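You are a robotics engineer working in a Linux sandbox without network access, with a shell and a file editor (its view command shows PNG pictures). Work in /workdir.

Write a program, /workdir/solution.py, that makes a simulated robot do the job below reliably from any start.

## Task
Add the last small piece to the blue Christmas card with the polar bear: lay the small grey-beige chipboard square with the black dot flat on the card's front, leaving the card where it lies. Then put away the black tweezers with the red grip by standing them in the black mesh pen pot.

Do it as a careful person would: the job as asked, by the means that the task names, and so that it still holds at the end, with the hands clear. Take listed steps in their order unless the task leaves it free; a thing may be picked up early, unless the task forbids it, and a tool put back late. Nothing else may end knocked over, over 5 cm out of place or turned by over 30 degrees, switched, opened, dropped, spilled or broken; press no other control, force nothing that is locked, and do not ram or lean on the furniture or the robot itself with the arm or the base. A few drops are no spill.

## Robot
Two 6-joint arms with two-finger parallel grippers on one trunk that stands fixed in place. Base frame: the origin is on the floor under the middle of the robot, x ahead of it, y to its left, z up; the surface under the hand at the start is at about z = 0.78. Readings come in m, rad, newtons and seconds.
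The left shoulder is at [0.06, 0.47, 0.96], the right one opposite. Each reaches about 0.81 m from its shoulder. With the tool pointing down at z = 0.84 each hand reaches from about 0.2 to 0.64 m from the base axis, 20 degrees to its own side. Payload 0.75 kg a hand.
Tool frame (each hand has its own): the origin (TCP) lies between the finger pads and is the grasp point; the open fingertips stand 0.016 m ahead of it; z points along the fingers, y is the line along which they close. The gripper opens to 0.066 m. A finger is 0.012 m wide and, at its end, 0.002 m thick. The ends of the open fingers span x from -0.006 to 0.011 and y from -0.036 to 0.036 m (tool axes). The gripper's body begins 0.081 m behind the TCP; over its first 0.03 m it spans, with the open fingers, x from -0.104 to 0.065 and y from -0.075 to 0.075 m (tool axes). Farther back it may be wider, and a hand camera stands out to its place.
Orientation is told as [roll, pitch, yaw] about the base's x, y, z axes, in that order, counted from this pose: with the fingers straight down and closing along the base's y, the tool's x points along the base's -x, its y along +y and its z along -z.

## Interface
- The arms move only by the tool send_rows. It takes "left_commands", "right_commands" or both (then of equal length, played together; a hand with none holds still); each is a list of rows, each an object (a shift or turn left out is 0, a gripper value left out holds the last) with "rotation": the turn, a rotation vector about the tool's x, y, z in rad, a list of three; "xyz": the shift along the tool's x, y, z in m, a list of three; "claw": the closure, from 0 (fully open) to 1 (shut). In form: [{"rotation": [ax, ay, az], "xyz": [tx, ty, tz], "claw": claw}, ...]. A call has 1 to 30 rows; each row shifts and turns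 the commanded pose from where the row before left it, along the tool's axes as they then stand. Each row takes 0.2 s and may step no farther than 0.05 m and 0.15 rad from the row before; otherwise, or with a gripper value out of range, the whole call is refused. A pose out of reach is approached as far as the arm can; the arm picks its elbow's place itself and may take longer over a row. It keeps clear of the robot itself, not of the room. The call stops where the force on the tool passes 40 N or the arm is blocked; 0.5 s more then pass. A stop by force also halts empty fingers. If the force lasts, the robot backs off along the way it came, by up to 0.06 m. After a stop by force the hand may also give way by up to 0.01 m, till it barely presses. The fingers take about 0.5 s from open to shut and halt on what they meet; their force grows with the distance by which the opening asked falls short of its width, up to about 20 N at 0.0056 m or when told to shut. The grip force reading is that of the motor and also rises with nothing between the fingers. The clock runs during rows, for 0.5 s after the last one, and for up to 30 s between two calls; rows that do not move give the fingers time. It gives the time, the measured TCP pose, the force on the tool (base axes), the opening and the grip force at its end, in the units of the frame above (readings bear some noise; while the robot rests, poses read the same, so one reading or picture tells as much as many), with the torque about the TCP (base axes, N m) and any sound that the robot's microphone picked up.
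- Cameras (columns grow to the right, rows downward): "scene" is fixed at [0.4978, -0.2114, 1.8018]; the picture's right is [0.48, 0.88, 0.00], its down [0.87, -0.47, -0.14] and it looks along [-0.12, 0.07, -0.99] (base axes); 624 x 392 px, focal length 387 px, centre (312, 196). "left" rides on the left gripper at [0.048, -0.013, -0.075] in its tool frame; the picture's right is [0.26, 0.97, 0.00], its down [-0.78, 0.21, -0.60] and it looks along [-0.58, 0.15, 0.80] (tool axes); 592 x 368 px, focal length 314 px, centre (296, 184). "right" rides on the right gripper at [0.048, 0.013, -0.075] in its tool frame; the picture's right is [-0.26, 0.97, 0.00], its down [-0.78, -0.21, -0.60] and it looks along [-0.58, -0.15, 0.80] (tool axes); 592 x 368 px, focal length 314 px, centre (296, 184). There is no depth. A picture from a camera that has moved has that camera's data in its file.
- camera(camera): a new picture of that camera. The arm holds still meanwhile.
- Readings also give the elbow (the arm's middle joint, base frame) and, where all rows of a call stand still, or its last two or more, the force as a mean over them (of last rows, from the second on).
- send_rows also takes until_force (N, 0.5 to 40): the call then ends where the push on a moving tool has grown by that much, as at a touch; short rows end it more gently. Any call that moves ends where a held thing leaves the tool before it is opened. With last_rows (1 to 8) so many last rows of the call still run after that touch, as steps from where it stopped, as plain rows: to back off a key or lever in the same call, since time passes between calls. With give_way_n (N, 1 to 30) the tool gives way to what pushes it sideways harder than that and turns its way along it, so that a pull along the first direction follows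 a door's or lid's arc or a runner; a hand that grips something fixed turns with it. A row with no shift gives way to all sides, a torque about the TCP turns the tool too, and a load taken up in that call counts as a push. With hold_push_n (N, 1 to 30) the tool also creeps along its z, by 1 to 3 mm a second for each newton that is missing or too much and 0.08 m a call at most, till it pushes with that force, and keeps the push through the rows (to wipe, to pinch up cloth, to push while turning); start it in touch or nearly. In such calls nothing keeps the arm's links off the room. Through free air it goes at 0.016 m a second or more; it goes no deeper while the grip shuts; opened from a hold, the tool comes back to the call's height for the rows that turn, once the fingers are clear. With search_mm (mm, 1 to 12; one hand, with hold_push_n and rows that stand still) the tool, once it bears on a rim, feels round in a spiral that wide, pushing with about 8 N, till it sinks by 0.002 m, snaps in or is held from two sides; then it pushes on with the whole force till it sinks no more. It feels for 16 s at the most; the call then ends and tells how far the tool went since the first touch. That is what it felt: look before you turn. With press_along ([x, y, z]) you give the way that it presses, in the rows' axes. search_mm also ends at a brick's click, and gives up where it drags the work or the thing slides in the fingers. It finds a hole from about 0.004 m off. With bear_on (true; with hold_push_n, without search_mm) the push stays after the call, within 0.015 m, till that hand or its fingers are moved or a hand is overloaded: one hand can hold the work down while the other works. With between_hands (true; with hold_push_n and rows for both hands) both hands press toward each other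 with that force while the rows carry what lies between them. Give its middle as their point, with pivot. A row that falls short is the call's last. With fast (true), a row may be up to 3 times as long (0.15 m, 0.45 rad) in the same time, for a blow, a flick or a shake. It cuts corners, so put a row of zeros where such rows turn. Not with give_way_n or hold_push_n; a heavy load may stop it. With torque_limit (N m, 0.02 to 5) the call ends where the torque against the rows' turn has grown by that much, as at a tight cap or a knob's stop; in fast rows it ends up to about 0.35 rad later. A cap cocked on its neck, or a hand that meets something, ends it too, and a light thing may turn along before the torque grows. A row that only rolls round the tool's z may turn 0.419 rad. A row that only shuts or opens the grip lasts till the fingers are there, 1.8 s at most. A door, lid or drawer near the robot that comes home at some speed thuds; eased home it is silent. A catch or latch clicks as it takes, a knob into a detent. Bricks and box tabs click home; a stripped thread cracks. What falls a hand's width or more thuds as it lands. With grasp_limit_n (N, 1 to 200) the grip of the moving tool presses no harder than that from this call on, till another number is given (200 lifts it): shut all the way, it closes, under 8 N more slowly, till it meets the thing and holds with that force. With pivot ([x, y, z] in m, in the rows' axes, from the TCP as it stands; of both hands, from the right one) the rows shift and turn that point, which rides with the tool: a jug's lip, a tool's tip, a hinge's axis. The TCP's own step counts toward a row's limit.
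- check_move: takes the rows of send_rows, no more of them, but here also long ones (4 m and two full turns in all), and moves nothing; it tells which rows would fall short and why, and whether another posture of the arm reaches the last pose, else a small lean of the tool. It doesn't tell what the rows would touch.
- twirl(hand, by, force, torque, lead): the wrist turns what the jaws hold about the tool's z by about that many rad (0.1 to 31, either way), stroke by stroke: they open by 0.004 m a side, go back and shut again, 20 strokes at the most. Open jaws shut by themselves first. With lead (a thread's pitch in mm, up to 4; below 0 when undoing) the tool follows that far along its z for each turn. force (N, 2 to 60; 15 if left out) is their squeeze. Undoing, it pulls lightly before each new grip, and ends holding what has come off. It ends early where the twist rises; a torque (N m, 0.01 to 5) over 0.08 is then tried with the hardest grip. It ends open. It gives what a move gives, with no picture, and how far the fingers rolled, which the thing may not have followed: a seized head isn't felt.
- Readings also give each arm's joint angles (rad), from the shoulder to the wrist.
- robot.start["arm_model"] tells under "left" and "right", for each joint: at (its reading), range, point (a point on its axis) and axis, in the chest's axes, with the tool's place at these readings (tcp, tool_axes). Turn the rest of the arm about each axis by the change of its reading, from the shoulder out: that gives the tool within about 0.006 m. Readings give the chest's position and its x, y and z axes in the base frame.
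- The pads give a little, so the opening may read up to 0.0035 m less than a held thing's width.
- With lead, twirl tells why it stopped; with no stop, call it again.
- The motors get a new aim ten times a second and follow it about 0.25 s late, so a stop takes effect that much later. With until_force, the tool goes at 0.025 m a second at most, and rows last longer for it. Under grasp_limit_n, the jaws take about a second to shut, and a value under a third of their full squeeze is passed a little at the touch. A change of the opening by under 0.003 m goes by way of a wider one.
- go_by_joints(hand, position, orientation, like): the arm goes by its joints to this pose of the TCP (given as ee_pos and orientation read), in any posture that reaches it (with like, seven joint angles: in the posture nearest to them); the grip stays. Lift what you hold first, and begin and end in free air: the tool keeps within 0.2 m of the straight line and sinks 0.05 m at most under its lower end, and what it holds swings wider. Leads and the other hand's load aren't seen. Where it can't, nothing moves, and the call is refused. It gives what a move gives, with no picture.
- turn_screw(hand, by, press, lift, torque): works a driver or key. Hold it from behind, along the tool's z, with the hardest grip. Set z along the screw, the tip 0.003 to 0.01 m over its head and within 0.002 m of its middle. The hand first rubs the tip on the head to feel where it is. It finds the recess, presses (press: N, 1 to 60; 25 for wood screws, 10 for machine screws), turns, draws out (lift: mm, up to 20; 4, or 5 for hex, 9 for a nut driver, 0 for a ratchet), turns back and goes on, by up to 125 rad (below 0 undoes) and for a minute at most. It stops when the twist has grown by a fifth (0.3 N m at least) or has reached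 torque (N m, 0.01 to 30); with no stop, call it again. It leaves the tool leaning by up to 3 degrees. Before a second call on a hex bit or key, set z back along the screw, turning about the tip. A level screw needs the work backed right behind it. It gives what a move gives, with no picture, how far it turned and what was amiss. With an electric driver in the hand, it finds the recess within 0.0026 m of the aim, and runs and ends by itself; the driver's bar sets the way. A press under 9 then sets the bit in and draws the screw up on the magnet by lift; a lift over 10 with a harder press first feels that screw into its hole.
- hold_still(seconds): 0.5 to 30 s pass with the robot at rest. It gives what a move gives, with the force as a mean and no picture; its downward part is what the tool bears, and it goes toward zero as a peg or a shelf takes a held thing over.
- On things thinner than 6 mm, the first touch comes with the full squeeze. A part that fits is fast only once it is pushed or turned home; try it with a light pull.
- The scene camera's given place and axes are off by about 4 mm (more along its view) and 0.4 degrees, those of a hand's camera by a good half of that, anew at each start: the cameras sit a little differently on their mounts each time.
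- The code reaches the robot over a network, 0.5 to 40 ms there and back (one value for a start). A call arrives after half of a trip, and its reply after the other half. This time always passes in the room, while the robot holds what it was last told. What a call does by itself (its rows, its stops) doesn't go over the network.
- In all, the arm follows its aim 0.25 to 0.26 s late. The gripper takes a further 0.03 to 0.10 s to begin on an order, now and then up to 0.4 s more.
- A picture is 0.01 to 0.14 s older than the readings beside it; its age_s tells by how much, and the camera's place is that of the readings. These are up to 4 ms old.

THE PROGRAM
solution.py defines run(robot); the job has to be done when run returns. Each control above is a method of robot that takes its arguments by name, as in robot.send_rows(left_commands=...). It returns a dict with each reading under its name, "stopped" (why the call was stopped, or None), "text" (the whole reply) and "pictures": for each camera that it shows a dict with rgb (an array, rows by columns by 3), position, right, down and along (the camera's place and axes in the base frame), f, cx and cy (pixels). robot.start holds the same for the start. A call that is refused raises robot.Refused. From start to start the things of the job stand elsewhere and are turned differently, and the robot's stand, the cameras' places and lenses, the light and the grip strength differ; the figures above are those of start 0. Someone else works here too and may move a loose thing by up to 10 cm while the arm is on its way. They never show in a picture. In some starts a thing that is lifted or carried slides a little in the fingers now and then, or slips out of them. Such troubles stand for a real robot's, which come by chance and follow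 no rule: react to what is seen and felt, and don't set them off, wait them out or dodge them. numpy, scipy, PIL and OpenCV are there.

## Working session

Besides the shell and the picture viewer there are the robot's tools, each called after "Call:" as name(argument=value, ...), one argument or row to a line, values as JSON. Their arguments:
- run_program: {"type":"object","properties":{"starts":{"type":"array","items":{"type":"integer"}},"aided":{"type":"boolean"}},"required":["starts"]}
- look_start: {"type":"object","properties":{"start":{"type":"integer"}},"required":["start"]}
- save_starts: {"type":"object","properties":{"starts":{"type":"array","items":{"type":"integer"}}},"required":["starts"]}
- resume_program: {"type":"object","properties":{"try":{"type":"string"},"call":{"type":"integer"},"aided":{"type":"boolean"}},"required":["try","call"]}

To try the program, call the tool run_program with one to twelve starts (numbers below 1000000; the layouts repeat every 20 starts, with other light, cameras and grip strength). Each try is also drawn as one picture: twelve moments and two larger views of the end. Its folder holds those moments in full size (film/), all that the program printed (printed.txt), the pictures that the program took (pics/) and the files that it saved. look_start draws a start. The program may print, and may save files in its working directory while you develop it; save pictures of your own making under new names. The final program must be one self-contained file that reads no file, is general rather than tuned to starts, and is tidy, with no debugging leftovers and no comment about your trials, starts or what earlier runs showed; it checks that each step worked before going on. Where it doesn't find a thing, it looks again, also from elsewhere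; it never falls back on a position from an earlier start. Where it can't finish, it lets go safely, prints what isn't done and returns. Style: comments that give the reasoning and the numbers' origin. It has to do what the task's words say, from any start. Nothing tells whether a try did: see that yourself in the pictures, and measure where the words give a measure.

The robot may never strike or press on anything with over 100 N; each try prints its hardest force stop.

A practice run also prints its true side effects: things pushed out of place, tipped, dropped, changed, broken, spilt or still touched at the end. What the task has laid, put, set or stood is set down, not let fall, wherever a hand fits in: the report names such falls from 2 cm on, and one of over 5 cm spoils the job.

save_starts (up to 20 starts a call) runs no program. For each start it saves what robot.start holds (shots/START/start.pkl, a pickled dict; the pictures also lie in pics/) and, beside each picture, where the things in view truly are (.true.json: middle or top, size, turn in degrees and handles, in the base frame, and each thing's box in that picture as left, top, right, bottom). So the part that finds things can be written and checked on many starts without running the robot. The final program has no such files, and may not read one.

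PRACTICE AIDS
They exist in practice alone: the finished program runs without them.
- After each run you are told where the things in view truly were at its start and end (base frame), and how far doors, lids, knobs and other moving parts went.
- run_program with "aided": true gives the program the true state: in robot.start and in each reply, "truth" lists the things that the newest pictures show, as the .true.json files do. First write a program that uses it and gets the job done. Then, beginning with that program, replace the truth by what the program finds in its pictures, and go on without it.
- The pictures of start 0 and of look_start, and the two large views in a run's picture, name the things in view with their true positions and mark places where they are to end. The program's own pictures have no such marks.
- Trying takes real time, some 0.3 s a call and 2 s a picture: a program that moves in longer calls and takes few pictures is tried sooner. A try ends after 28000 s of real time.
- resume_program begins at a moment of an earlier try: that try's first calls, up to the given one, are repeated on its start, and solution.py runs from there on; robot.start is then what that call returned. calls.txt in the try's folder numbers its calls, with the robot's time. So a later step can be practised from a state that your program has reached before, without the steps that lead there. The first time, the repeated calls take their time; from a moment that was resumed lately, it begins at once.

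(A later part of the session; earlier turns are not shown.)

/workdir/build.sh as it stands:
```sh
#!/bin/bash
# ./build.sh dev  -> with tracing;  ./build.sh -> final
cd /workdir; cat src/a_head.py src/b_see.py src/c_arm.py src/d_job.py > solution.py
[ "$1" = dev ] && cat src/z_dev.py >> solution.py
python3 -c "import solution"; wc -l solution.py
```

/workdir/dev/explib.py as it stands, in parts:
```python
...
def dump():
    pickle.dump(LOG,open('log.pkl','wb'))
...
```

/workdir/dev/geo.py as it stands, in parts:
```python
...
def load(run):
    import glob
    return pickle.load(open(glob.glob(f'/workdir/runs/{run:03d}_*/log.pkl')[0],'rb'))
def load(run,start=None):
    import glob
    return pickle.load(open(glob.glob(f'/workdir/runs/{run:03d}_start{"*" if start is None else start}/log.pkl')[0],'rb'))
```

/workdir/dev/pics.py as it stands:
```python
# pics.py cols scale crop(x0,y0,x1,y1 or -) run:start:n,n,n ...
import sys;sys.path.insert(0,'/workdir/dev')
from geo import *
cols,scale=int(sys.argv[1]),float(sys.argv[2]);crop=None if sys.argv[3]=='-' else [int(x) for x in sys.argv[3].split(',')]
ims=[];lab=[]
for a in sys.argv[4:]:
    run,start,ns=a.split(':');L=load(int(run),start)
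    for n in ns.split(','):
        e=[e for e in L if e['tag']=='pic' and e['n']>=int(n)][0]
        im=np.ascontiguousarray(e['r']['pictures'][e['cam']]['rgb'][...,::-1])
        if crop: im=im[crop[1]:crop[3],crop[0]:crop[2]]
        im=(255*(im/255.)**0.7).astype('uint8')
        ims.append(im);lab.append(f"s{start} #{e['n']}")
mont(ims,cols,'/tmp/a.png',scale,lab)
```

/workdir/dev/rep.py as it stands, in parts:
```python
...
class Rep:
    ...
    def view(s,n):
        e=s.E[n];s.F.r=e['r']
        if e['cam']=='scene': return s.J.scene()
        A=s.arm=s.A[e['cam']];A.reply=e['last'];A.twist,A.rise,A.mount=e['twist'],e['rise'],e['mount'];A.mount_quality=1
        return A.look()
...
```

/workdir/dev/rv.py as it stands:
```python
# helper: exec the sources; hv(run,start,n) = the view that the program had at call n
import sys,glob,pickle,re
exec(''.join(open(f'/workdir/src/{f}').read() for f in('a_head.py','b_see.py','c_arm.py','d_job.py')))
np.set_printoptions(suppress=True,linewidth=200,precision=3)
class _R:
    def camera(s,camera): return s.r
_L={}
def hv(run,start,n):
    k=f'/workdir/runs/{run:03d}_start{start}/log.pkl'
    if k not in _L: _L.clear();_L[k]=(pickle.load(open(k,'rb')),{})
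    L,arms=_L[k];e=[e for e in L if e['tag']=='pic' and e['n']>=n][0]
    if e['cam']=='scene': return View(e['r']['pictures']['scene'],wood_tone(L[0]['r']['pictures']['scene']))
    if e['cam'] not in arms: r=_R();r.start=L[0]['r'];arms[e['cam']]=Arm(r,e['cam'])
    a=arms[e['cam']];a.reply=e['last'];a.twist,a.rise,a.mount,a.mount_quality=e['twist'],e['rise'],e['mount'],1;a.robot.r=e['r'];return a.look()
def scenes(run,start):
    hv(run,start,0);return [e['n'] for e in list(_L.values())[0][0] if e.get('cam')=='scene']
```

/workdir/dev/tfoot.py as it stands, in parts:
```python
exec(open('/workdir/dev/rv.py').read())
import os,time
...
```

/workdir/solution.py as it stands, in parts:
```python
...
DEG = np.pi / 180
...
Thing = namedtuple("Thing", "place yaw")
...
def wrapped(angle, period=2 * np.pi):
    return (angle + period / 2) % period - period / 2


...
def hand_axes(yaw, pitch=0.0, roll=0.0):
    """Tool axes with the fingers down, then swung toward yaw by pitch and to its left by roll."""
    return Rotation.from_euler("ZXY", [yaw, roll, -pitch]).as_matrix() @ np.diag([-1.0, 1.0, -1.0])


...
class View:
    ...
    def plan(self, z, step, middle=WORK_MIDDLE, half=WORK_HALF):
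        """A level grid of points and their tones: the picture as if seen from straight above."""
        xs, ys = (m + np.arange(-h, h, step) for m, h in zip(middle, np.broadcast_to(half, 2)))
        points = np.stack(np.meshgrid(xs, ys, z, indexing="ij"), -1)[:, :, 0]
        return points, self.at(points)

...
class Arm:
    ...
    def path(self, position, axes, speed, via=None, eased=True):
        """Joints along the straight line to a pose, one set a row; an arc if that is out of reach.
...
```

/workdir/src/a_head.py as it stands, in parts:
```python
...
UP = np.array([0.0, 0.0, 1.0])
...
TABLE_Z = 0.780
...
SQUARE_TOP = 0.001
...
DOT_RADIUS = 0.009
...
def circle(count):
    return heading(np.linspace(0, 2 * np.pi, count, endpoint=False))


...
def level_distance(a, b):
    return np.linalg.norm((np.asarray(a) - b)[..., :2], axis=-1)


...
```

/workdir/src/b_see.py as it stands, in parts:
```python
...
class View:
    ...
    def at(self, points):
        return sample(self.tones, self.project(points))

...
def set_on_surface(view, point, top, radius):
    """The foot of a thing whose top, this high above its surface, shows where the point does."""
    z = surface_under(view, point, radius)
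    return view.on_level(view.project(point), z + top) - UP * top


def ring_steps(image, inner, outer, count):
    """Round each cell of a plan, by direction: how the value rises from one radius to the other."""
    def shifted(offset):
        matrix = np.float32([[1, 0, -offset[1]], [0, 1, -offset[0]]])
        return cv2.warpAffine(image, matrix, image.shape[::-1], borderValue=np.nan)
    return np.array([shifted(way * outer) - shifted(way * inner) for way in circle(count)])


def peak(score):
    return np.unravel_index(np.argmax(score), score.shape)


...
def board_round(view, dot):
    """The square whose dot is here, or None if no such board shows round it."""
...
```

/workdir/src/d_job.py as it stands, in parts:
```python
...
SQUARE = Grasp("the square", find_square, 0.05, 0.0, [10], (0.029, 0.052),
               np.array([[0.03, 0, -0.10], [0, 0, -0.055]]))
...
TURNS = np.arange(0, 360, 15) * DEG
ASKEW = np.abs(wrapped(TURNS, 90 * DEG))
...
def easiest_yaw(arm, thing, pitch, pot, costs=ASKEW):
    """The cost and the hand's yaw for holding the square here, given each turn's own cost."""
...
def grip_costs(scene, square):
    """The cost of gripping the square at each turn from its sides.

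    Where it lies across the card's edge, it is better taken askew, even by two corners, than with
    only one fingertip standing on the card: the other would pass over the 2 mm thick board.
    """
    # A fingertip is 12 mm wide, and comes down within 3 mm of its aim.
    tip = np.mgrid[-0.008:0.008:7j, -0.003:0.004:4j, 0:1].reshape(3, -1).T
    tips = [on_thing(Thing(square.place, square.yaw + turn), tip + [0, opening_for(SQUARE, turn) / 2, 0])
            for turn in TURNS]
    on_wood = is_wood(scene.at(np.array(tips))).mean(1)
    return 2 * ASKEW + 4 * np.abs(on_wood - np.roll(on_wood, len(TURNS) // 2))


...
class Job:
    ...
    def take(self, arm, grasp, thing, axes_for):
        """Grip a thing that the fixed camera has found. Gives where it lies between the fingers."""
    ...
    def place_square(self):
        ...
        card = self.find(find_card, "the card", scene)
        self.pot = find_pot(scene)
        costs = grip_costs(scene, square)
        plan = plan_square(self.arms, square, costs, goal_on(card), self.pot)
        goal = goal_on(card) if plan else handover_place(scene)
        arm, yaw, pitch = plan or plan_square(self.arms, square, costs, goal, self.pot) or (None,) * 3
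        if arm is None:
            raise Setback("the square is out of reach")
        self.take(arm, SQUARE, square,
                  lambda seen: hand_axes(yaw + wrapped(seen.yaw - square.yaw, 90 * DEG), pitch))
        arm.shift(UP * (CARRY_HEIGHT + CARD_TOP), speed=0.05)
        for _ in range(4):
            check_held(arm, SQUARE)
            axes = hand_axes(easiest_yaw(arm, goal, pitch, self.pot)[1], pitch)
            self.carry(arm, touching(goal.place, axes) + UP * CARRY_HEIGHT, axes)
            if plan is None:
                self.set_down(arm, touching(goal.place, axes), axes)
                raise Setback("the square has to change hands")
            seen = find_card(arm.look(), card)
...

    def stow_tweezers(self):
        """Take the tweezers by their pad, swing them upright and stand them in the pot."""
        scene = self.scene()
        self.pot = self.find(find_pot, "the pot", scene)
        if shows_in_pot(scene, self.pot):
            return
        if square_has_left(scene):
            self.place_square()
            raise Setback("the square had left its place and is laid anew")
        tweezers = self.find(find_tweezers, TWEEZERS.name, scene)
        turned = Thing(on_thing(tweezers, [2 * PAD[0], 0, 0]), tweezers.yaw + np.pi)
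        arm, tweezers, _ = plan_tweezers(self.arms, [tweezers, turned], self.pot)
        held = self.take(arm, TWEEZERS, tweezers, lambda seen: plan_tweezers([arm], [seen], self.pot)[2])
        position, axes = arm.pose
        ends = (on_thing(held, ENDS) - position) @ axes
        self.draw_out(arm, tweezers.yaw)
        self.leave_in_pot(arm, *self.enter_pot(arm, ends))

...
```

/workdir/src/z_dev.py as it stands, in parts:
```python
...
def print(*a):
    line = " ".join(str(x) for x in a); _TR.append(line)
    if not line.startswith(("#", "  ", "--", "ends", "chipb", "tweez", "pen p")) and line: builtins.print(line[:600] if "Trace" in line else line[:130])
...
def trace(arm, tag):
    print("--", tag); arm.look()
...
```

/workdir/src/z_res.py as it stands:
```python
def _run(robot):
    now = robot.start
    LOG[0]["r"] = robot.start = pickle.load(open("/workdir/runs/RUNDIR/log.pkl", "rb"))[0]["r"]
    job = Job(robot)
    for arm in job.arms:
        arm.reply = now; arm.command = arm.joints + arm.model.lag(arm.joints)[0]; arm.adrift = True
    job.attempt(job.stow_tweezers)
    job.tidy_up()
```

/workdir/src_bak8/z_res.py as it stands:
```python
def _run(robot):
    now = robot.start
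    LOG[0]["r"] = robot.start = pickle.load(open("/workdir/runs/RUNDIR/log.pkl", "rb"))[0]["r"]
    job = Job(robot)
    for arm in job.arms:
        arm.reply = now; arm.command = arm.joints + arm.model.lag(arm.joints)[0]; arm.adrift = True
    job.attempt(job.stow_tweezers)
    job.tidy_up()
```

```bash
cd /workdir && tail -n +14 /tmp/bash_jobs.1000/d74ba9eda500/stdout; nproc; cut -c1-250 runs/040_start148/trace.txt | sed -n 14,48p
```

```text
31 136 67:[0.6 0.5 1.  1.6 1.  0.5 0.  0.5 1.  1.6 1.  0.5] turn 270 pitch 10 2.1s
 130:[0.6 0.7 1.  1.6 1.  0.5 0.  0.5 1.  1.6 1.  0.5] turn 270 pitch 10 2.8s
 224:[0.4 0.5 1.  1.6 1.  0.5 0.  0.5 1.  1.6 1.  0.5] turn 270 pitch 10 2.1s
 253:[1.3 1.  1.  1.6 1.  0.5 0.  0.5 1.  1.6 1.  0.8] turn 270 pitch 10 1.4s
38 136 3:[0.6 0.5 1.  1.6 1.  0.5 0.  0.5 1.  1.6 1.  0.5] turn 270 pitch 10 1.1s
38 150 30:[1.4 3.7 5.  5.6 5.  4.5 4.  4.5 3.8 2.6 1.  0.5] turn 165 pitch 0 2.2s
38 148 68:[4.  4.5 4.5 1.9 4.2 4.5 4.  4.5 5.  5.6 5.  4.5] turn 45 pitch 0 2.4s
 103:[4.  4.4 3.8 1.7 3.6 4.5 4.  4.5 5.  5.6 5.  4.5] turn 45 pitch 10 1.5s
 125:[3.6 3.5 2.3 1.6 2.5 4.  4.  4.5 5.  5.6 5.  4.5] turn 45 pitch 10 2.3s
 147:[4.  4.4 3.6 2.1 2.8 4.2 4.  4.5 5.  5.6 5.  4.5] turn 45 pitch 10 1.6s
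 170:[4.  4.4 3.6 2.1 3.  4.4 4.  4.5 5.  5.6 5.  4.5] turn 45 pitch 10 2.4s
 193:[4.  4.5 4.  1.9 3.6 4.5 4.  4.5 5.  5.6 5.  4.5] turn 45 pitch 10 1.6s
38 154 31:[2.7 4.5 5.  5.6 5.  4.5 4.  4.5 5.  4.7 2.3 1.2] turn 165 pitch 10 1.9s
 69:[4.  4.5 5.  5.6 5.  2.8 0.4 0.5 1.  1.9 3.3 4.5] turn 90 pitch 10 2.5s
 92:[4.  4.5 5.  5.6 4.8 2.  0.  0.5 1.  1.7 2.9 4.1] turn 270 pitch 10 1.4s
 114:[4.  4.5 5.  5.6 4.5 1.7 0.  0.5 1.  1.6 1.6 3. ] turn 90 pitch 10 0.9s
 136:[3.6 4.5 5.  5.1 4.  1.2 0.  0.5 1.  1.6 1.6 2.8] turn 90 pitch 10 1.0s
 158:[3.4 4.5 4.9 5.  3.3 0.8 0.  0.5 1.  1.6 1.  2.2] turn 90 pitch 10 0.8s
 180:[2.9 4.5 4.9 4.6 2.8 0.5 0.  0.5 1.  1.6 1.  2. ] turn 90 pitch 10 0.7s
 202:[2.7 4.5 5.  4.7 2.8 0.5 0.  0.5 1.  1.6 1.  1.7] turn 90 pitch 10 0.7s
2
#7(1) t137.5 r set_opening  w62.1/0.1  
#9(2) t140.2 r move to [ 0.4077 -0.0581  0.809 ] err [-1.   1.1  0.5] deg [0.1 0.2 0.4] F [1.4, 3.4, 2.8] w62.1/0.1  
#10(1) t140.2 r look  w62.1/0.1  
    find_square [406.8 -61.9 780. ] y30.3
#12(2) t143.2 r touch_down to [ 0.4079 -0.0581  0.796 ] err [-0.5  0.5 -0.9] deg [-0.2  0.  -0.1] F [14.0, 17.0, 5.4] w61.4/0.0  chipboar[0.406, -0.057, 0.783] y30.0 t7 card fro[0.401, -0.132, 0.787] yNone tNone
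#13(1) t143.2 r look  w61.4/0.0  
    find_square [407.7 -61.  780. ] y29.8
#14(1) t145.1 r set_opening  w47.7/10.2  chipboar[0.404, -0.059, 0.783] y31.0 t4 card fro[0.402, -0.142, 0.782] yNone tNone
#15(1) t146.0 r set_opening  w47.7/10.2  
#15(2) t146.0 r grip  w47.7/10.2  
#16(1) t147.5 r move to [ 0.4076 -0.0578  0.8189] err [-0.3 -0.3 -0.4] deg [-0.1  0.2 -0.1] F [1.2, 1.7, -8.1] w47.7/9.9  chipboar[0.404, -0.059, 0.805] y31.0 t4 card fro[0.402, -0.143, 0.782] yNone tNone
#17(1) t150.1 r move to [ 0.4142 -0.1424  0.819 ] err [-1.3  0.3 -0.5] deg [-0.  -0.   0.1] F [10.0, 11.0, -7.1] w47.7/9.9  chipboar[0.407, -0.143, 0.806] y6.0 t4
#18(1) t150.1 r look  w47.7/9.9  
    find_card [ 400. -146.  780.] y134.0
#19(1) t151.8 r move to [ 0.4047 -0.1609  0.819 ] err [ 0.  -0.6 -0.5] deg [-0.2  0.1 -0.1] F [13.4, 13.2, -5.4] w47.7/9.5  chipboar[0.399, -0.162, 0.805] y0.0 t4
#20(1) t151.8 r look  w47.7/9.5  
    find_card [ 400. -148.  780.] y137.0
#21(1) t153.2 r move to [ 0.4056 -0.1628  0.808 ] err [-0.9 -0.5  0.2] deg [-0.1  0.  -0. ] F [1.9, 3.1, 5.3] w47.7/10.0  chipboar[0.399, -0.163, 0.795] y0.0 t4
#24(3) t156.8 r touch_down to [ 0.4056 -0.1628  0.801 ] err [ 0.1  0.6 -1.6] deg [ 0.2 -0.1 -0. ] F [3.1, 1.9, 4.1] w47.7/10.3  chipboar[0.4, -0.162, 0.786] y0.0 t4 card fro[0.403, -0.142, 0.782] yNone tNone
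#25(1) t157.9 r move to [ 0.4057 -0.1622  0.8004] err [-0.2  0.1  0.2] deg [ 0.   0.  -0.1] F [8.5, 8.4, -8.1] w47.7/10.1  chipboar[0.4, -0.162, 0.788] y0.0 t4 card fro[0.402, -0.142, 0.782] yNone tNone
#26(1) t159.7 r set_opening  w57.0/0.1  chipboar[0.4, -0.162, 0.785] y0.0 t0
#27(1) t161.0 r move to [ 0.4052 -0.1614  0.8162] err [-0.1 -0.2  0.1] deg [-0.3  0.3 -0. ] F [1.8, 1.4, -7.8] w57.0/0.1  
#28(1) t163.0 r set_opening  w65.9/0.0  
#29(1) t164.5 r move to [ 0.384  -0.1837  0.901 ] err [1.8 0.2 1.7] deg [ 0.1 -0.3  0.2] F [11.5, 11.7, -3.5] w65.9/0.0  
#30(1) t164.5 r look  w65.9/0.0  
    find_square [ 399.1 -166.2  786. ] y358.2
    find_card [ 400. -146.  780.] y137.0
#31(1) t165.9 r move to [ 0.3856 -0.1836  0.93  ] err [-0.7 -0.1 -0.8] deg [ 0.1  0.1 -0.1] F [-1.4, -0.8, -9.7] w65.9/0.1  
#32(1) t169.6 r move to [ 0.2499 -0.5201  1.1   ] err [-1.2 -1.4 -0.8] deg [ 0.1  0.3 -0. ] F [1.7, 1.7, -8.9] w65.9/0.1  
# end 
```

```bash
cd /workdir && python3 - <<'EOF'
import sys
sys.path.insert(0,'/workdir/dev'); from sub import sub
sub('d_job.py',[('''    return 2 * ASKEW + 4 * np.abs(on_wood - np.roll(on_wood, len(TURNS) // 2))
''','''    # Grain and shadows alone make the two sides differ by up to a fifth.
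    return 2 * ASKEW + 5 * np.maximum(np.abs(on_wood - np.roll(on_wood, len(TURNS) // 2)) - 0.2, 0)
''')])
EOF
./build.sh dev; sed -e s/RUNDIR/038_start154/ -e s/stow_tweezers/place_square/ src/z_res.py >> solution.py
```

```text
1429 solution.py
```

Call:
resume_program(
  try="038_start154",
  call=30,
  aided=true,
)

```text
start 154: the program ran to its end; ended at 143 s after 57 calls; force stops 0; side effects: none; picture: runs/041_start154/film.png
truly, at the start (base frame, m): chipboard square middle [0.381, 0.2, 0.781], turned 156.0 degrees; tweezers middle [0.688, -0.189, 0.791], turned -99.0 degrees; pen pot middle [0.363, -0.388, 0.829], turned -135.0 degrees; ribbon bow middle [0.356, 0.071, 0.783], turned to -4.5 degrees (shut -9.0, open 60.0); ribbon bow middle [0.369, 0.043, 0.786], turned to -0.0 degrees (shut -4.0, open 60.0); card front middle [0.371, 0.012, 0.782], turned to -0.0 degrees (shut 0.0, open 172.0); wax pick middle [0.587, 0.013, 0.79], turned 99.0 degrees; pointed paper snowflake middle [0.608, -0.33, 0.786], turned -82.0 degrees; pick cap middle [0.641, -0.23, 0.791], turned 69.0 degrees
truly, at the end (base frame, m): chipboard square middle [0.397, 0.002, 0.785], turned -172.0 degrees; tweezers middle [0.688, -0.189, 0.791], turned -99.0 degrees; pen pot middle [0.363, -0.388, 0.829], turned -135.0 degrees; card offcut middle [0.525, 0.594, 0.784], turned -95.0 degrees; card offcut middle [0.525, 0.618, 0.784], turned -91.0 degrees; scrap tray middle [0.525, 0.63, 0.792], turned -90.0 degrees; card offcut middle [0.525, 0.642, 0.784], turned -87.0 degrees; card offcut middle [0.525, 0.666, 0.784], turned -83.0 degrees
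truly, parts that move: ribbon bow turns from -9 (shut) to 60 (open) degrees: -4.5 at the start, -4.5 to -4.5 on the way, -4.5 at the end; ribbon bow turns from -4 (shut) to 60 (open) degrees: -0 at the start, -0 to -0 on the way, -0 at the end; card front turns from 0 (shut) to 172 (open) degrees: -0 at the start, -0 to -0 on the way, -0 at the end; ribbon bow turns from -4 (shut) to 60 (open) degrees: -0 at the start, -0 to -0 on the way, -0 at the end; tweezer grip turns from 0 (shut) to 4 (open) degrees: -0 at the start, -0 to -0 on the way, -0 at the end; ribbon bow turns from -9 (shut) to 60 (open) degrees: -4.8 at the start, -4.9 to -4.8 on the way, -4.9 at the end; ribbon bow turns from -4 (shut) to 60 (open) degrees: 0 at the start, 0 to 0.1 on the way, 0.1 at the end; ribbon bow turns from -9 (shut) to 60 (open) degrees: -5.8 at the start, -5.8 to -5.8 on the way, -5.8 at the end
Setback: the fingers are 0 mm apart and do not hold the square
```

```bash
cd /workdir && cut -c1-250 runs/041_start154/trace.txt | sed -n 1,48p | grep -v "look  "
```

```text
chipboar[0.375, 0.087, 0.783] y118.0 t8 tweezers[0.688, -0.189, 0.791] y-99.0 t2 pen pot[0.363, -0.388, 0.829] y-135.0 t0
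    find_square [360.7  95.6 780. ] y96.8
    find_card [358.  20. 780.] y184.0
    find_pot [ 352. -382.  780.] y0.0
#2(1) t61.1 l move to [0.368  0.1462 0.93  ] err [ 0.8 -1.6 -1.7] deg [-0.   0.3 -0.1] F [-11.1, 11.9, -1.1] w66.0/0.1  card fro[0.371, 0.012, 0.782] yNone tNone
#3(1) t62.4 l move to [0.367  0.1394 0.891 ] err [-1.7  2.  -1.1] deg [0.1 0.2 0.1] F [4.1, -2.4, 7.0] w66.0/0.0  
    find_square [375.4  87.3 780. ] y116.9
#7(3) t66.4 l move to [0.3764 0.0942 0.8519] err [ 0.2 -0.9  1. ] deg [-0.2 -0.1  0. ] F [1.7, -0.7, -7.5] w66.0/0.0  
    find_square [376.7  86.5 780. ] y116.8
#8(0) t66.4 l level twist [-0.9  1.1  2.2] rise 0.9 w66.0/0.0  
    find_square [375.6  84.8 780. ] y119.2
#9(1) t68.5 l set_opening  w55.1/0.1  
#11(2) t72.7 l move to [0.3763 0.0822 0.8107] err [ 0.3  0.8 -0.3] deg [ 0.1  0.  -0.2] F [-5.3, 6.3, -2.8] w55.1/0.1  
    find_square [375.8  84.6 780. ] y119.4
#14(2) t75.8 l touch_down to [0.3765 0.0821 0.7977] err [-0.4  0.4  2.6] deg [-0.2 -0.2 -0.1] F [9.5, -6.2, 3.7] w55.1/0.1  chipboar[0.375, 0.086, 0.783] y120.0 t8 card fro[0.371, 0.011, 0.782] yNone tNone
    find_square [375.1  85.2 780. ] y120.9
#16(1) t82.0 l set_opening  w8.6/0.7  chipboar[0.381, 0.088, 0.783] y127.0 t7 card fro[0.378, 0.012, 0.782] yNone tNone
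#17(1) t82.9 l set_opening  w0.0/19.8  chipboar[0.379, 0.088, 0.783] y127.0 t8 card fro[0.377, 0.011, 0.782] yNone tNone
#18(1) t83.8 l set_opening  w0.0/20.5  
#18(3) t83.8 l grip  w0.0/20.5  
Setback: the fingers are 0 mm apart and do not hold the square
#19(1) t84.7 l set_opening  w0.0/20.6  
#19(1) t84.7 l grip  w0.0/20.6  
#20(1) t85.8 l set_opening  w19.8/0.0  chipboar[0.386, 0.089, 0.783] y131.0 t6 card fro[0.386, 0.012, 0.782] yNone tNone
#21(1) t87.0 l move to [0.3748 0.0814 0.8014] err [-0.4 -0.1  0.9] deg [-0.1 -0.   0. ] F [-0.9, 2.3, -9.0] w20.1/0.1  chipboar[0.386, 0.089, 0.783] y131.0 t8
#22(1) t88.1 l set_opening  w32.0/0.1  
#23(1) t90.0 l move to [0.375  0.0812 0.8285] err [-0.8 -0.3 -0.1] deg [-0.1 -0.   0. ] F [-1.0, 2.1, -9.4] w32.0/0.2  
#24(1) t91.5 l move to [0.3687 0.0993 0.93  ] err [-1.2 -2.   0.1] deg [-0.1 -0.   0. ] F [-1.2, 0.0, -9.0] w32.0/0.0  
#25(1) t95.7 l move to [0.2501 0.5199 1.1   ] err [-0.9  1.5  1.2] deg [0.  0.1 0. ] F [-6.5, -3.4, -11.1] w32.0/0.0  
#26(1) t97.6 l set_opening  w66.0/0.1  
    find_square [371.3  98.7 780. ] y135.7
    find_card [372.  20. 780.] y188.0
    find_pot [ 352. -382.  780.] y0.0
#28(1) t105.3 l move to [0.3963 0.1433 0.93  ] err [ 0.2 -0.4 -0.8] deg [-0.1 -0.1  0.8] F [-12.8, 11.4, -2.7] w66.0/0.1  
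#29(1) t106.6 l move to [0.393  0.1373 0.891 ] err [-0.5 -0.1 -0.5] deg [0.1 0.2 0.3] F [2.5, -1.6, 5.6] w66.0/0.1  
    find_square [386.7  90.3 780. ] y128.6
#31(1) t108.2 l move to [0.3901 0.0963 0.8519] err [0.5 0.7 0.3] deg [ 0.  -0.1 -0.1] F [-11.0, 12.5, 3.1] w66.0/0.0  
    find_square [387.2  89.  780. ] y128.7
#32(0) t108.2 l level twist [-0.8  1.4  2. ] rise 1.3 w66.0/0.0  
    find_square [385.6  86.9 780. ] y130.7
#33(1) t110.2 l set_opening  w55.1/0.0  
#34(1) t111.9 l move to [0.3841 0.0847 0.8107] err [ 0.4  0.2 -1. ] deg [0.2 0.2 0.3] F [-11.4, 13.3, 3.9] w55.1/0.1  
```

```bash
cd /workdir && python3 - <<'EOF'
import sys
sys.path.insert(0,'/workdir/dev'); from sub import sub
sub('d_job.py',[('''        self.take(arm, SQUARE, square,
                  lambda seen: hand_axes(yaw + wrapped(seen.yaw - square.yaw, 90 * DEG), pitch))
''','''
        def axes_for(seen):
            # The hand's camera tells the square's turn far better; the hand keeps near its plan.
            anew = grip_costs(scene, Thing(square.place, seen.yaw)) + np.abs(wrapped(seen.yaw + TURNS - yaw))
            return hand_axes(easiest_yaw(arm, seen, pitch, self.pot, anew)[1], pitch)

        self.take(arm, SQUARE, square, axes_for)
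''')])
EOF
./build.sh dev; sed -e s/RUNDIR/038_start154/ -e s/stow_tweezers/place_square/ src/z_res.py >> solution.py
```

```text
1434 solution.py
```

Call:
resume_program(
  try="038_start154",
  call=30,
  aided=true,
)

```text
start 154: the program ran to its end; ended at 233 s after 119 calls; force stops 0; side effects: none; picture: runs/042_start154/film.png
truly, at the start (base frame, m): chipboard square middle [0.381, 0.2, 0.781], turned 156.0 degrees; tweezers middle [0.688, -0.189, 0.791], turned -99.0 degrees; pen pot middle [0.363, -0.388, 0.829], turned -135.0 degrees; ribbon bow middle [0.356, 0.071, 0.783], turned to -4.5 degrees (shut -9.0, open 60.0); ribbon bow middle [0.369, 0.043, 0.786], turned to -0.0 degrees (shut -4.0, open 60.0); card front middle [0.371, 0.012, 0.782], turned to -0.0 degrees (shut 0.0, open 172.0); wax pick middle [0.587, 0.013, 0.79], turned 99.0 degrees; pointed paper snowflake middle [0.608, -0.33, 0.786], turned -82.0 degrees; pick cap middle [0.641, -0.23, 0.791], turned 69.0 degrees
truly, at the end (base frame, m): chipboard square middle [0.386, -0.003, 0.785], turned 91.0 degrees; tweezers middle [0.688, -0.189, 0.791], turned -99.0 degrees; pen pot middle [0.363, -0.388, 0.829], turned -135.0 degrees; card offcut middle [0.525, 0.594, 0.784], turned -95.0 degrees; card offcut middle [0.525, 0.618, 0.784], turned -91.0 degrees; scrap tray middle [0.525, 0.63, 0.792], turned -90.0 degrees; card offcut middle [0.525, 0.642, 0.784], turned -87.0 degrees; card offcut middle [0.525, 0.666, 0.784], turned -83.0 degrees
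truly, parts that move: ribbon bow turns from -9 (shut) to 60 (open) degrees: -4.5 at the start, -4.5 to -4.5 on the way, -4.5 at the end; ribbon bow turns from -4 (shut) to 60 (open) degrees: -0 at the start, -0 to -0 on the way, -0 at the end; card front turns from 0 (shut) to 172 (open) degrees: -0 at the start, -0 to -0 on the way, -0 at the end; tweezer grip turns from 0 (shut) to 4 (open) degrees: -0 at the start, -0 to -0 on the way, -0 at the end; ribbon bow turns from -9 (shut) to 60 (open) degrees: -4.5 at the start, -4.5 to -4.5 on the way, -4.5 at the end; ribbon bow turns from -4 (shut) to 60 (open) degrees: 0 at the start, 0 to 0.1 on the way, 0.1 at the end; ribbon bow turns from -9 (shut) to 60 (open) degrees: -4.5 at the start, -4.5 to -3.8 on the way, -3.8 at the end; ribbon bow turns from -4 (shut) to 60 (open) degrees: 0.6 at the start, -4 to 0.6 on the way, -4 at the end
Setback: the fingers are 7 mm apart and do not hold the square
Setback: the fingers are 0 mm apart and do not hold the square
Setback: stopped in row 10 (left hand): the held thing left the tool; the commanded pose is now the measured one
```

```bash
cd /workdir && cut -c1-250 runs/042_start154/trace.txt | sed -n 12,42p | grep -v "look  "
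```

```text
#8(0) t66.2 l level twist [-1.2  1.4  2.6] rise 1.1 w66.0/0.0  
    find_square [375.3  84.3 780. ] y119.5
#9(1) t68.1 l set_opening  w62.0/0.0  
#11(2) t71.3 l move to [0.3752 0.0816 0.8107] err [1.1 0.8 0.1] deg [-0.  -0.1 -0.1] F [0.0, -0.9, -7.9] w62.0/0.1  
    find_square [375.4  84.2 780. ] y120.0
#14(2) t74.4 l touch_down to [0.3754 0.0816 0.7977] err [-1.   0.  -0.1] deg [ 0.1 -0.1 -0.2] F [5.9, -5.1, 2.6] w62.0/0.1  chipboar[0.375, 0.086, 0.783] y119.0 t8 card fro[0.372, 0.011, 0.782] yNone tNone
    find_square [375.4  83.3 780. ] y121.4
#16(1) t80.3 l set_opening  w38.6/7.7  chipboar[0.375, 0.086, 0.784] y117.0 t9 card fro[0.366, 0.009, 0.782] yNone tNone
#17(1) t81.2 l set_opening  w38.0/8.0  chipboar[0.375, 0.086, 0.784] y117.0 t10
#18(1) t82.7 l set_opening  w36.3/8.9  
#19(1) t83.6 l set_opening  w35.6/7.6  
#20(1) t84.5 l set_opening  w35.0/8.0  chipboar[0.376, 0.086, 0.784] y117.0 t10
#20(5) t84.5 l grip  w35.0/8.0  
#21(1) t86.1 l move to [0.3722 0.0802 0.8222] err [0.9 0.2 1.4] deg [ 0.1 -0.4  0.2] F [1.1, -2.3, -7.6] w7.3/0.0  chipboar[0.378, 0.087, 0.783] y114.0 t7
Setback: the fingers are 7 mm apart and do not hold the square
#22(1) t87.0 l set_opening  w0.0/0.1  
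#23(1) t88.0 l set_opening  w0.0/0.0  
#23(2) t88.0 l grip  w0.0/0.0  
#24(1) t89.1 l set_opening  w20.1/0.1  
#25(1) t90.2 l move to [0.3732 0.0799 0.8281] err [ 0.2 -0.4 -0.4] deg [ 0.1  0.1 -0. ] F [-0.2, 1.4, -8.4] w20.1/0.1  
#26(1) t91.3 l set_opening  w32.0/0.1  
#27(1) t93.3 l move to [0.3741 0.0776 0.8556] err [-0.4 -0.1 -0.4] deg [ 0.1  0.2 -0. ] F [-0.7, 1.4, -9.4] w32.0/0.1  
#28(1) t94.8 l move to [0.3733 0.0917 0.93  ] err [-0.6 -0.  -0.3] deg [-0.1 -0.3  0.2] F [-1.2, -0.7, -8.8] w32.0/0.1  
#29(1) t99.1 l move to [0.2501 0.5199 1.1   ] err [0.6 3.  1. ] deg [-0.2  0.  -0.1] F [-7.9, -4.1, -9.8] w32.0/0.0  
#30(1) t100.7 l set_opening  w66.0/0.0  
    find_square [363.   96.1 780. ] y121.4
    find_card [352.  16. 780.] y180.0
    find_pot [ 352. -382.  780.] y0.0
#32(1) t107.4 l move to [0.3617 0.1472 0.93  ] err [-1.9  1.1  1.1] deg [-0.1  0.1  0.4] F [-10.5, 10.1, -2.9] w66.0/0.1  
```

```bash
cd /workdir && cut -c1-250 runs/042_start154/trace.txt | sed -n 42,200p | grep -v "look  " | grep "chipb\|Setb\|level\|touch\|grip\|find_sq" | head -40;  python3 dev/pics.py 3 0.9 - 42:154:12,15,38,41,66,69
```

```text
    find_square [378.5  86.9 780. ] y113.1
    find_square [379.5  86.5 780. ] y112.8
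#36(0) t110.5 l level twist [-0.8  0.7  1.8] rise 1.0 w66.0/0.1  
    find_square [378.9  85.  780. ] y114.9
    find_square [378.5  85.2 780. ] y115.1
#41(2) t117.5 l touch_down to [0.3783 0.0826 0.7977] err [-2.5  1.2 -0.2] deg [ 0.2  0.  -0.1] F [-7.4, 8.2, 1.7] w61.7/0.0  
    find_square [378.4  84.4 780. ] y115.2
#43(1) t124.0 l set_opening  w36.0/7.7  chipboar[0.379, 0.086, 0.784] y111.0 t10
#45(1) t126.4 l set_opening  w34.3/8.4  chipboar[0.38, 0.086, 0.784] y111.0 t10
#47(1) t128.2 l set_opening  w33.0/7.2  chipboar[0.381, 0.086, 0.784] y111.0 t11
#47(5) t128.2 l grip  w33.0/7.2  
#49(2) t131.3 l move to [0.3759 0.0815 0.8226] err [-0.1 -0.1 -0.5] deg [0.  0.  0.1] F [6.1, -7.0, -0.2] w0.0/20.5  chipboar[0.383, 0.086, 0.781] y109.0 t0
Setback: the fingers are 0 mm apart and do not hold the square
#50(1) t132.2 l grip  w0.0/20.2  
    find_square [368.3  92.3 780. ] y12.1
    find_square [383.4  88.2 780. ] y105.7
    find_square [384.6  87.3 780. ] y105.7
#63(0) t155.3 l level twist [-0.8  1.2  2.7] rise 1.6 w66.0/0.1  
    find_square [383.3  85.3 780. ] y108.7
    find_square [382.9  85.3 780. ] y108.6
#70(2) t164.4 l touch_down to [0.3824 0.0827 0.7977] err [-1.  -1.8  0.3] deg [-0.3 -0.1 -0.6] F [-4.8, 6.7, 0.3] w62.0/0.4  
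    find_square [382.9  85.6 780. ] y108.7
#72(1) t167.2 l set_opening  w35.3/10.0  chipboar[0.384, 0.094, 0.781] y78.0 t0
#73(2) t168.2 l grip  w35.3/10.4  
#74(1) t169.7 l move to [0.3805 0.0795 0.8207] err [ 0.5 -0.8 -0.4] deg [-0.  -0.1 -0.2] F [-1.7, 0.8, -9.5] w35.3/10.0  chipboar[0.385, 0.093, 0.804] y78.0 t0
#75(1) t172.5 l move to [0.366  0.0023 0.8207] err [ 0.9  0.9 -0.1] deg [ 0.  -0.1  0.2] F [7.6, -12.5, 0.2] w9.2/0.1 ! chipboar[0.372, 0.036, 0.789] y85.0 t6
Setback: stopped in row 10 (left hand): the held thing left the tool; the commanded pose is now the measured one
#77(2) t174.4 l grip  w0.0/20.2  
    find_square [357.4  46.4 780. ] y82.4
    find_square [373.2  33.1 780. ] y81.7
    find_square [374.1  36.8 786. ] y81.6
#91(0) t199.8 l level twist [-0.7  1.4  2.5] rise 2.1 w66.0/0.0  
    find_square [372.7  34.9 786. ] y84.2
    find_square [372.8  34.  786. ] y84.7
    find_square [373.   34.1 786. ] y84.3
#99(3) t209.4 l touch_down to [0.3727 0.0314 0.8037] err [ 2.2 -2.2 -0.5] deg [-0.3 -0.3  0.1] F [-0.5, 0.1, 1.4] w50.8/0.1  chipboar[0.373, 0.034, 0.789] y85.0 t6 card fro[0.366, 0.007, 0.782] yNone tNone
    find_square [373.5  31.6 786. ] y84.9
#101(1) t211.3 l set_opening  w35.3/9.6  chipboar[0.376, 0.034, 0.789] y85.0 t6 card fro[0.371, 0.007, 0.782] yNone tNone
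#102(2) t212.2 l grip  w35.3/9.5  
#103(1) t213.8 l move to [0.3752 0.0289 0.8268] err [-0.2  0.4 -1.1] deg [ 0.2  0.1 -0.3] F [-1.7, 0.2, -8.6] w35.3/9.8  chipboar[0.376, 0.034, 0.811] y85.0 t6
```

View /tmp/a.png

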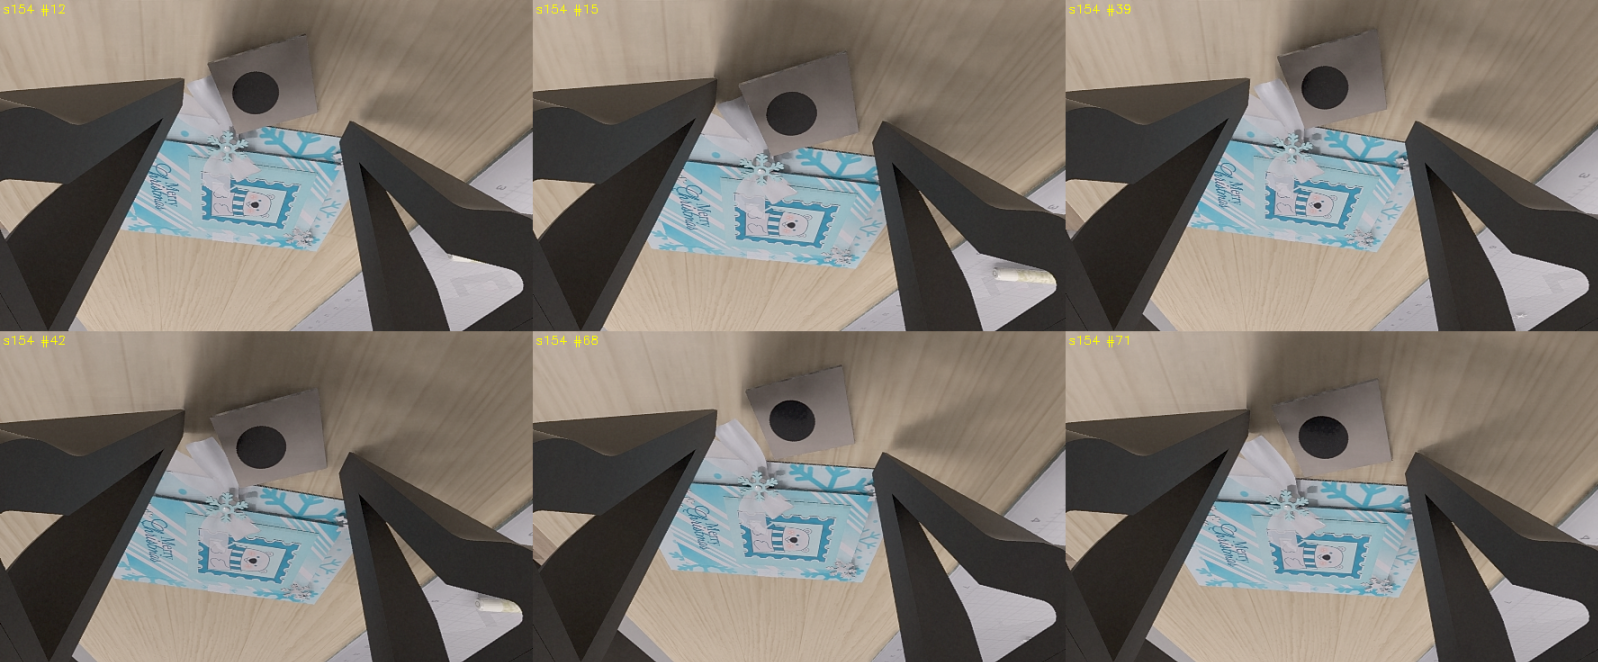

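```bash
cd /workdir && cat > dev/tdot.py <<'EOF'
exec(open('/workdir/dev/rv.py').read())
import os
from multiprocessing import Pool
def cands(view):
    step=0.0015
    points, tones = view.plan(TABLE_Z + SQUARE_TOP, step)
    inner, outer = DOT_RADIUS - 0.0035, DOT_RADIUS + 0.0035
    rises = ring_steps(tones @ np.float32([1, 2, 2]), inner / step, outer / step, 12)
    score = np.sort(np.nan_to_num(rises), axis=0)[2]
    out=[]
    for k in range(10):
        m=score.max()
        if m<0.25: break
        near = level_distance(points, points[peak(score)]) < 0.02
        dot = points[near & (score > 0.6 * score.max())].mean(0)
        score[near]=0
        d=set_on_surface(view, dot, SQUARE_TOP, 0.05)
        sq=board_round(view,d)
        if sq:
            ring=view.at(d+UP*0.001+circle(24)*0.012); core=view.at(d+UP*0.001+circle(12)*0.005)
            out.append((k,m,d,np.nanmedian(ring,0),np.nanmedian(core,0),np.linalg.norm(d-view.position)))
    return out
def one(d):
    m=re.search(r'(\d+)_start(\d+)$',d); run,start=int(m[1]),int(m[2])
    hv(run,start,0); L=list(_L.values())[0][0]
    tr=open(d+'/trace.txt').read().split('\n'); res=[]
    ns=[int(re.match(r'#(\d+)',a)[1]) for a,b in zip(tr,tr[1:]) if ' look ' in a and 'find_square' in b]+scenes(run,start)
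    last=None
    for e in L:
        for t in e['r'].get('truth',[]):
            if t['name']=='chipboard square': last=np.array(t['centre'])
        if e['tag']=='pic' and e['n'] in ns:
            res.append((run,start,e['n'],e['cam'],last,cands(hv(run,start,e['n']))))
    return res
with Pool(2) as p: R=sum(p.map(one,sorted(sum((glob.glob(f'/workdir/runs/{r}_*') for r in sys.argv[1:]),[])),1),[])
pickle.dump(R,open('/tmp/dot.pkl','wb'))
EOF
time python3 dev/tdot.py 029 030 031 038 014 2>&1 | tail -3; python3 - <<'EOF'
import pickle,numpy as np
np.set_printoptions(suppress=True,precision=2,linewidth=200)
R=pickle.load(open('/tmp/dot.pkl','rb'));T=[];F=[]
for run,start,n,cam,true,cs in R:
    ok=False
    for k,m,d,ring,core,dist in cs:
        t=np.linalg.norm(d[:2]-true[:2])<0.035; ok|=t
        (T if t else F).append([run,start,n,k,m,*ring,*(ring-core),dist])
    if not ok: print('miss',run,start,n,cam)
T=np.array(T);F=np.array(F);print(len(T),len(F))
print(np.percentile(T[:,3:],[0,1,5,50,95,99,100],axis=0))
print(T[np.argsort(T[:,4])[:12]]);print(F[np.argsort(-F[:,4])][:30])
EOF
```

```text
miss 29 123 34 scene
miss 29 123 65 scene
miss 31 136 163 left
697 12
[[ 0.    0.37 -1.07 -0.12 -0.23  0.19 -0.23 -0.31  0.09]
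 [ 0.    0.56 -0.91 -0.07 -0.17  0.57 -0.2  -0.23  0.1 ]
 [ 0.    0.82 -0.74 -0.06 -0.16  0.7  -0.12 -0.07  0.1 ]
 [ 0.    1.33 -0.15 -0.04 -0.14  1.37  0.05  0.07  0.2 ]
 [ 1.    1.95 -0.02 -0.02 -0.12  1.82  0.08  0.13  1.38]
 [ 4.    2.21  0.07 -0.02 -0.11  1.92  0.1   0.18  1.44]
 [ 6.    2.36  0.16 -0.   -0.09  1.99  0.9   0.23  1.5 ]]
[[ 38.   136.    64.     6.     0.37  -0.14  -0.04  -0.14   1.49  -0.18  -0.23   1.11]
 [ 38.   136.    65.     6.     0.38  -0.13  -0.05  -0.15   1.56  -0.21  -0.28   1.11]
 [ 38.   136.    34.     6.     0.41  -0.14  -0.05  -0.15   1.55  -0.21  -0.22   1.11]
 [ 31.   136.   160.     3.     0.52  -0.13  -0.04  -0.14   1.66  -0.22  -0.28   1.18]
 [ 31.   136.   161.     3.     0.53  -0.14  -0.04  -0.13   1.67  -0.22  -0.31   1.18]
 [ 30.   134.    55.     6.     0.53  -0.05  -0.12  -0.22   0.57   0.81   0.19   0.19]
 [ 31.   136.    66.     3.     0.54  -0.14  -0.03  -0.13   1.63  -0.21  -0.24   1.19]
 [ 31.   136.   195.     2.     0.56  -0.16  -0.03  -0.13   1.49  -0.2   -0.25   1.18]
 [ 38.   136.     3.     2.     0.56  -0.15  -0.03  -0.12   1.43  -0.17  -0.17   1.19]
 [ 31.   136.     3.     2.     0.56  -0.15  -0.03  -0.12   1.41  -0.17  -0.17   1.19]
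 [ 31.   136.    35.     2.     0.56  -0.16  -0.04  -0.12   1.53  -0.19  -0.21   1.19]
 [ 31.   136.   130.     1.     0.57  -0.14  -0.04  -0.13   1.6   -0.23  -0.24   1.19]]
[[ 38.   148.    38.     0.     1.39  -0.89  -0.07  -0.23   1.76   0.13   0.19   0.56]
 [ 38.   148.    46.     1.     1.1   -1.    -0.07  -0.24   1.71  -0.03   0.16   0.56]
 [ 38.   148.    44.     1.     1.    -0.69  -0.09  -0.18   1.32   0.02   0.2    0.6 ]
 [ 38.   148.   150.     1.     0.95  -0.91  -0.07  -0.22   1.19   0.03   0.2    0.6 ]
 [ 38.   154.   163.     1.     0.86  -1.76   0.04  -0.2    1.06  -0.14   0.01   0.5 ]
 [ 29.   115.    13.     5.     0.71  -1.85   0.03  -0.07   1.12  -0.1    0.16   0.63]
 [ 38.   148.    36.     1.     0.71  -0.73  -0.06  -0.17   1.17   0.07   0.16   0.6 ]
 [ 14.    46.    38.     5.     0.51  -1.21   0.03  -0.2    0.94  -0.1   -0.01   0.62]
 [ 38.   154.    97.     8.     0.49  -0.93  -0.08  -0.21   1.65  -0.15  -0.     0.5 ]
 [ 38.   136.    15.     3.     0.38   0.09  -0.12  -0.21   0.08   0.14   0.02   0.3 ]
 [ 38.   148.    44.     6.     0.34  -0.48  -0.05  -0.1    0.45   0.03   0.15   0.62]
 [ 29.   120.    65.     3.     0.27   0.1   -0.11  -0.21   0.6   -0.    -0.     0.32]]
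real	2m9.243s
user	3m36.585s
sys	0m14.819s
```

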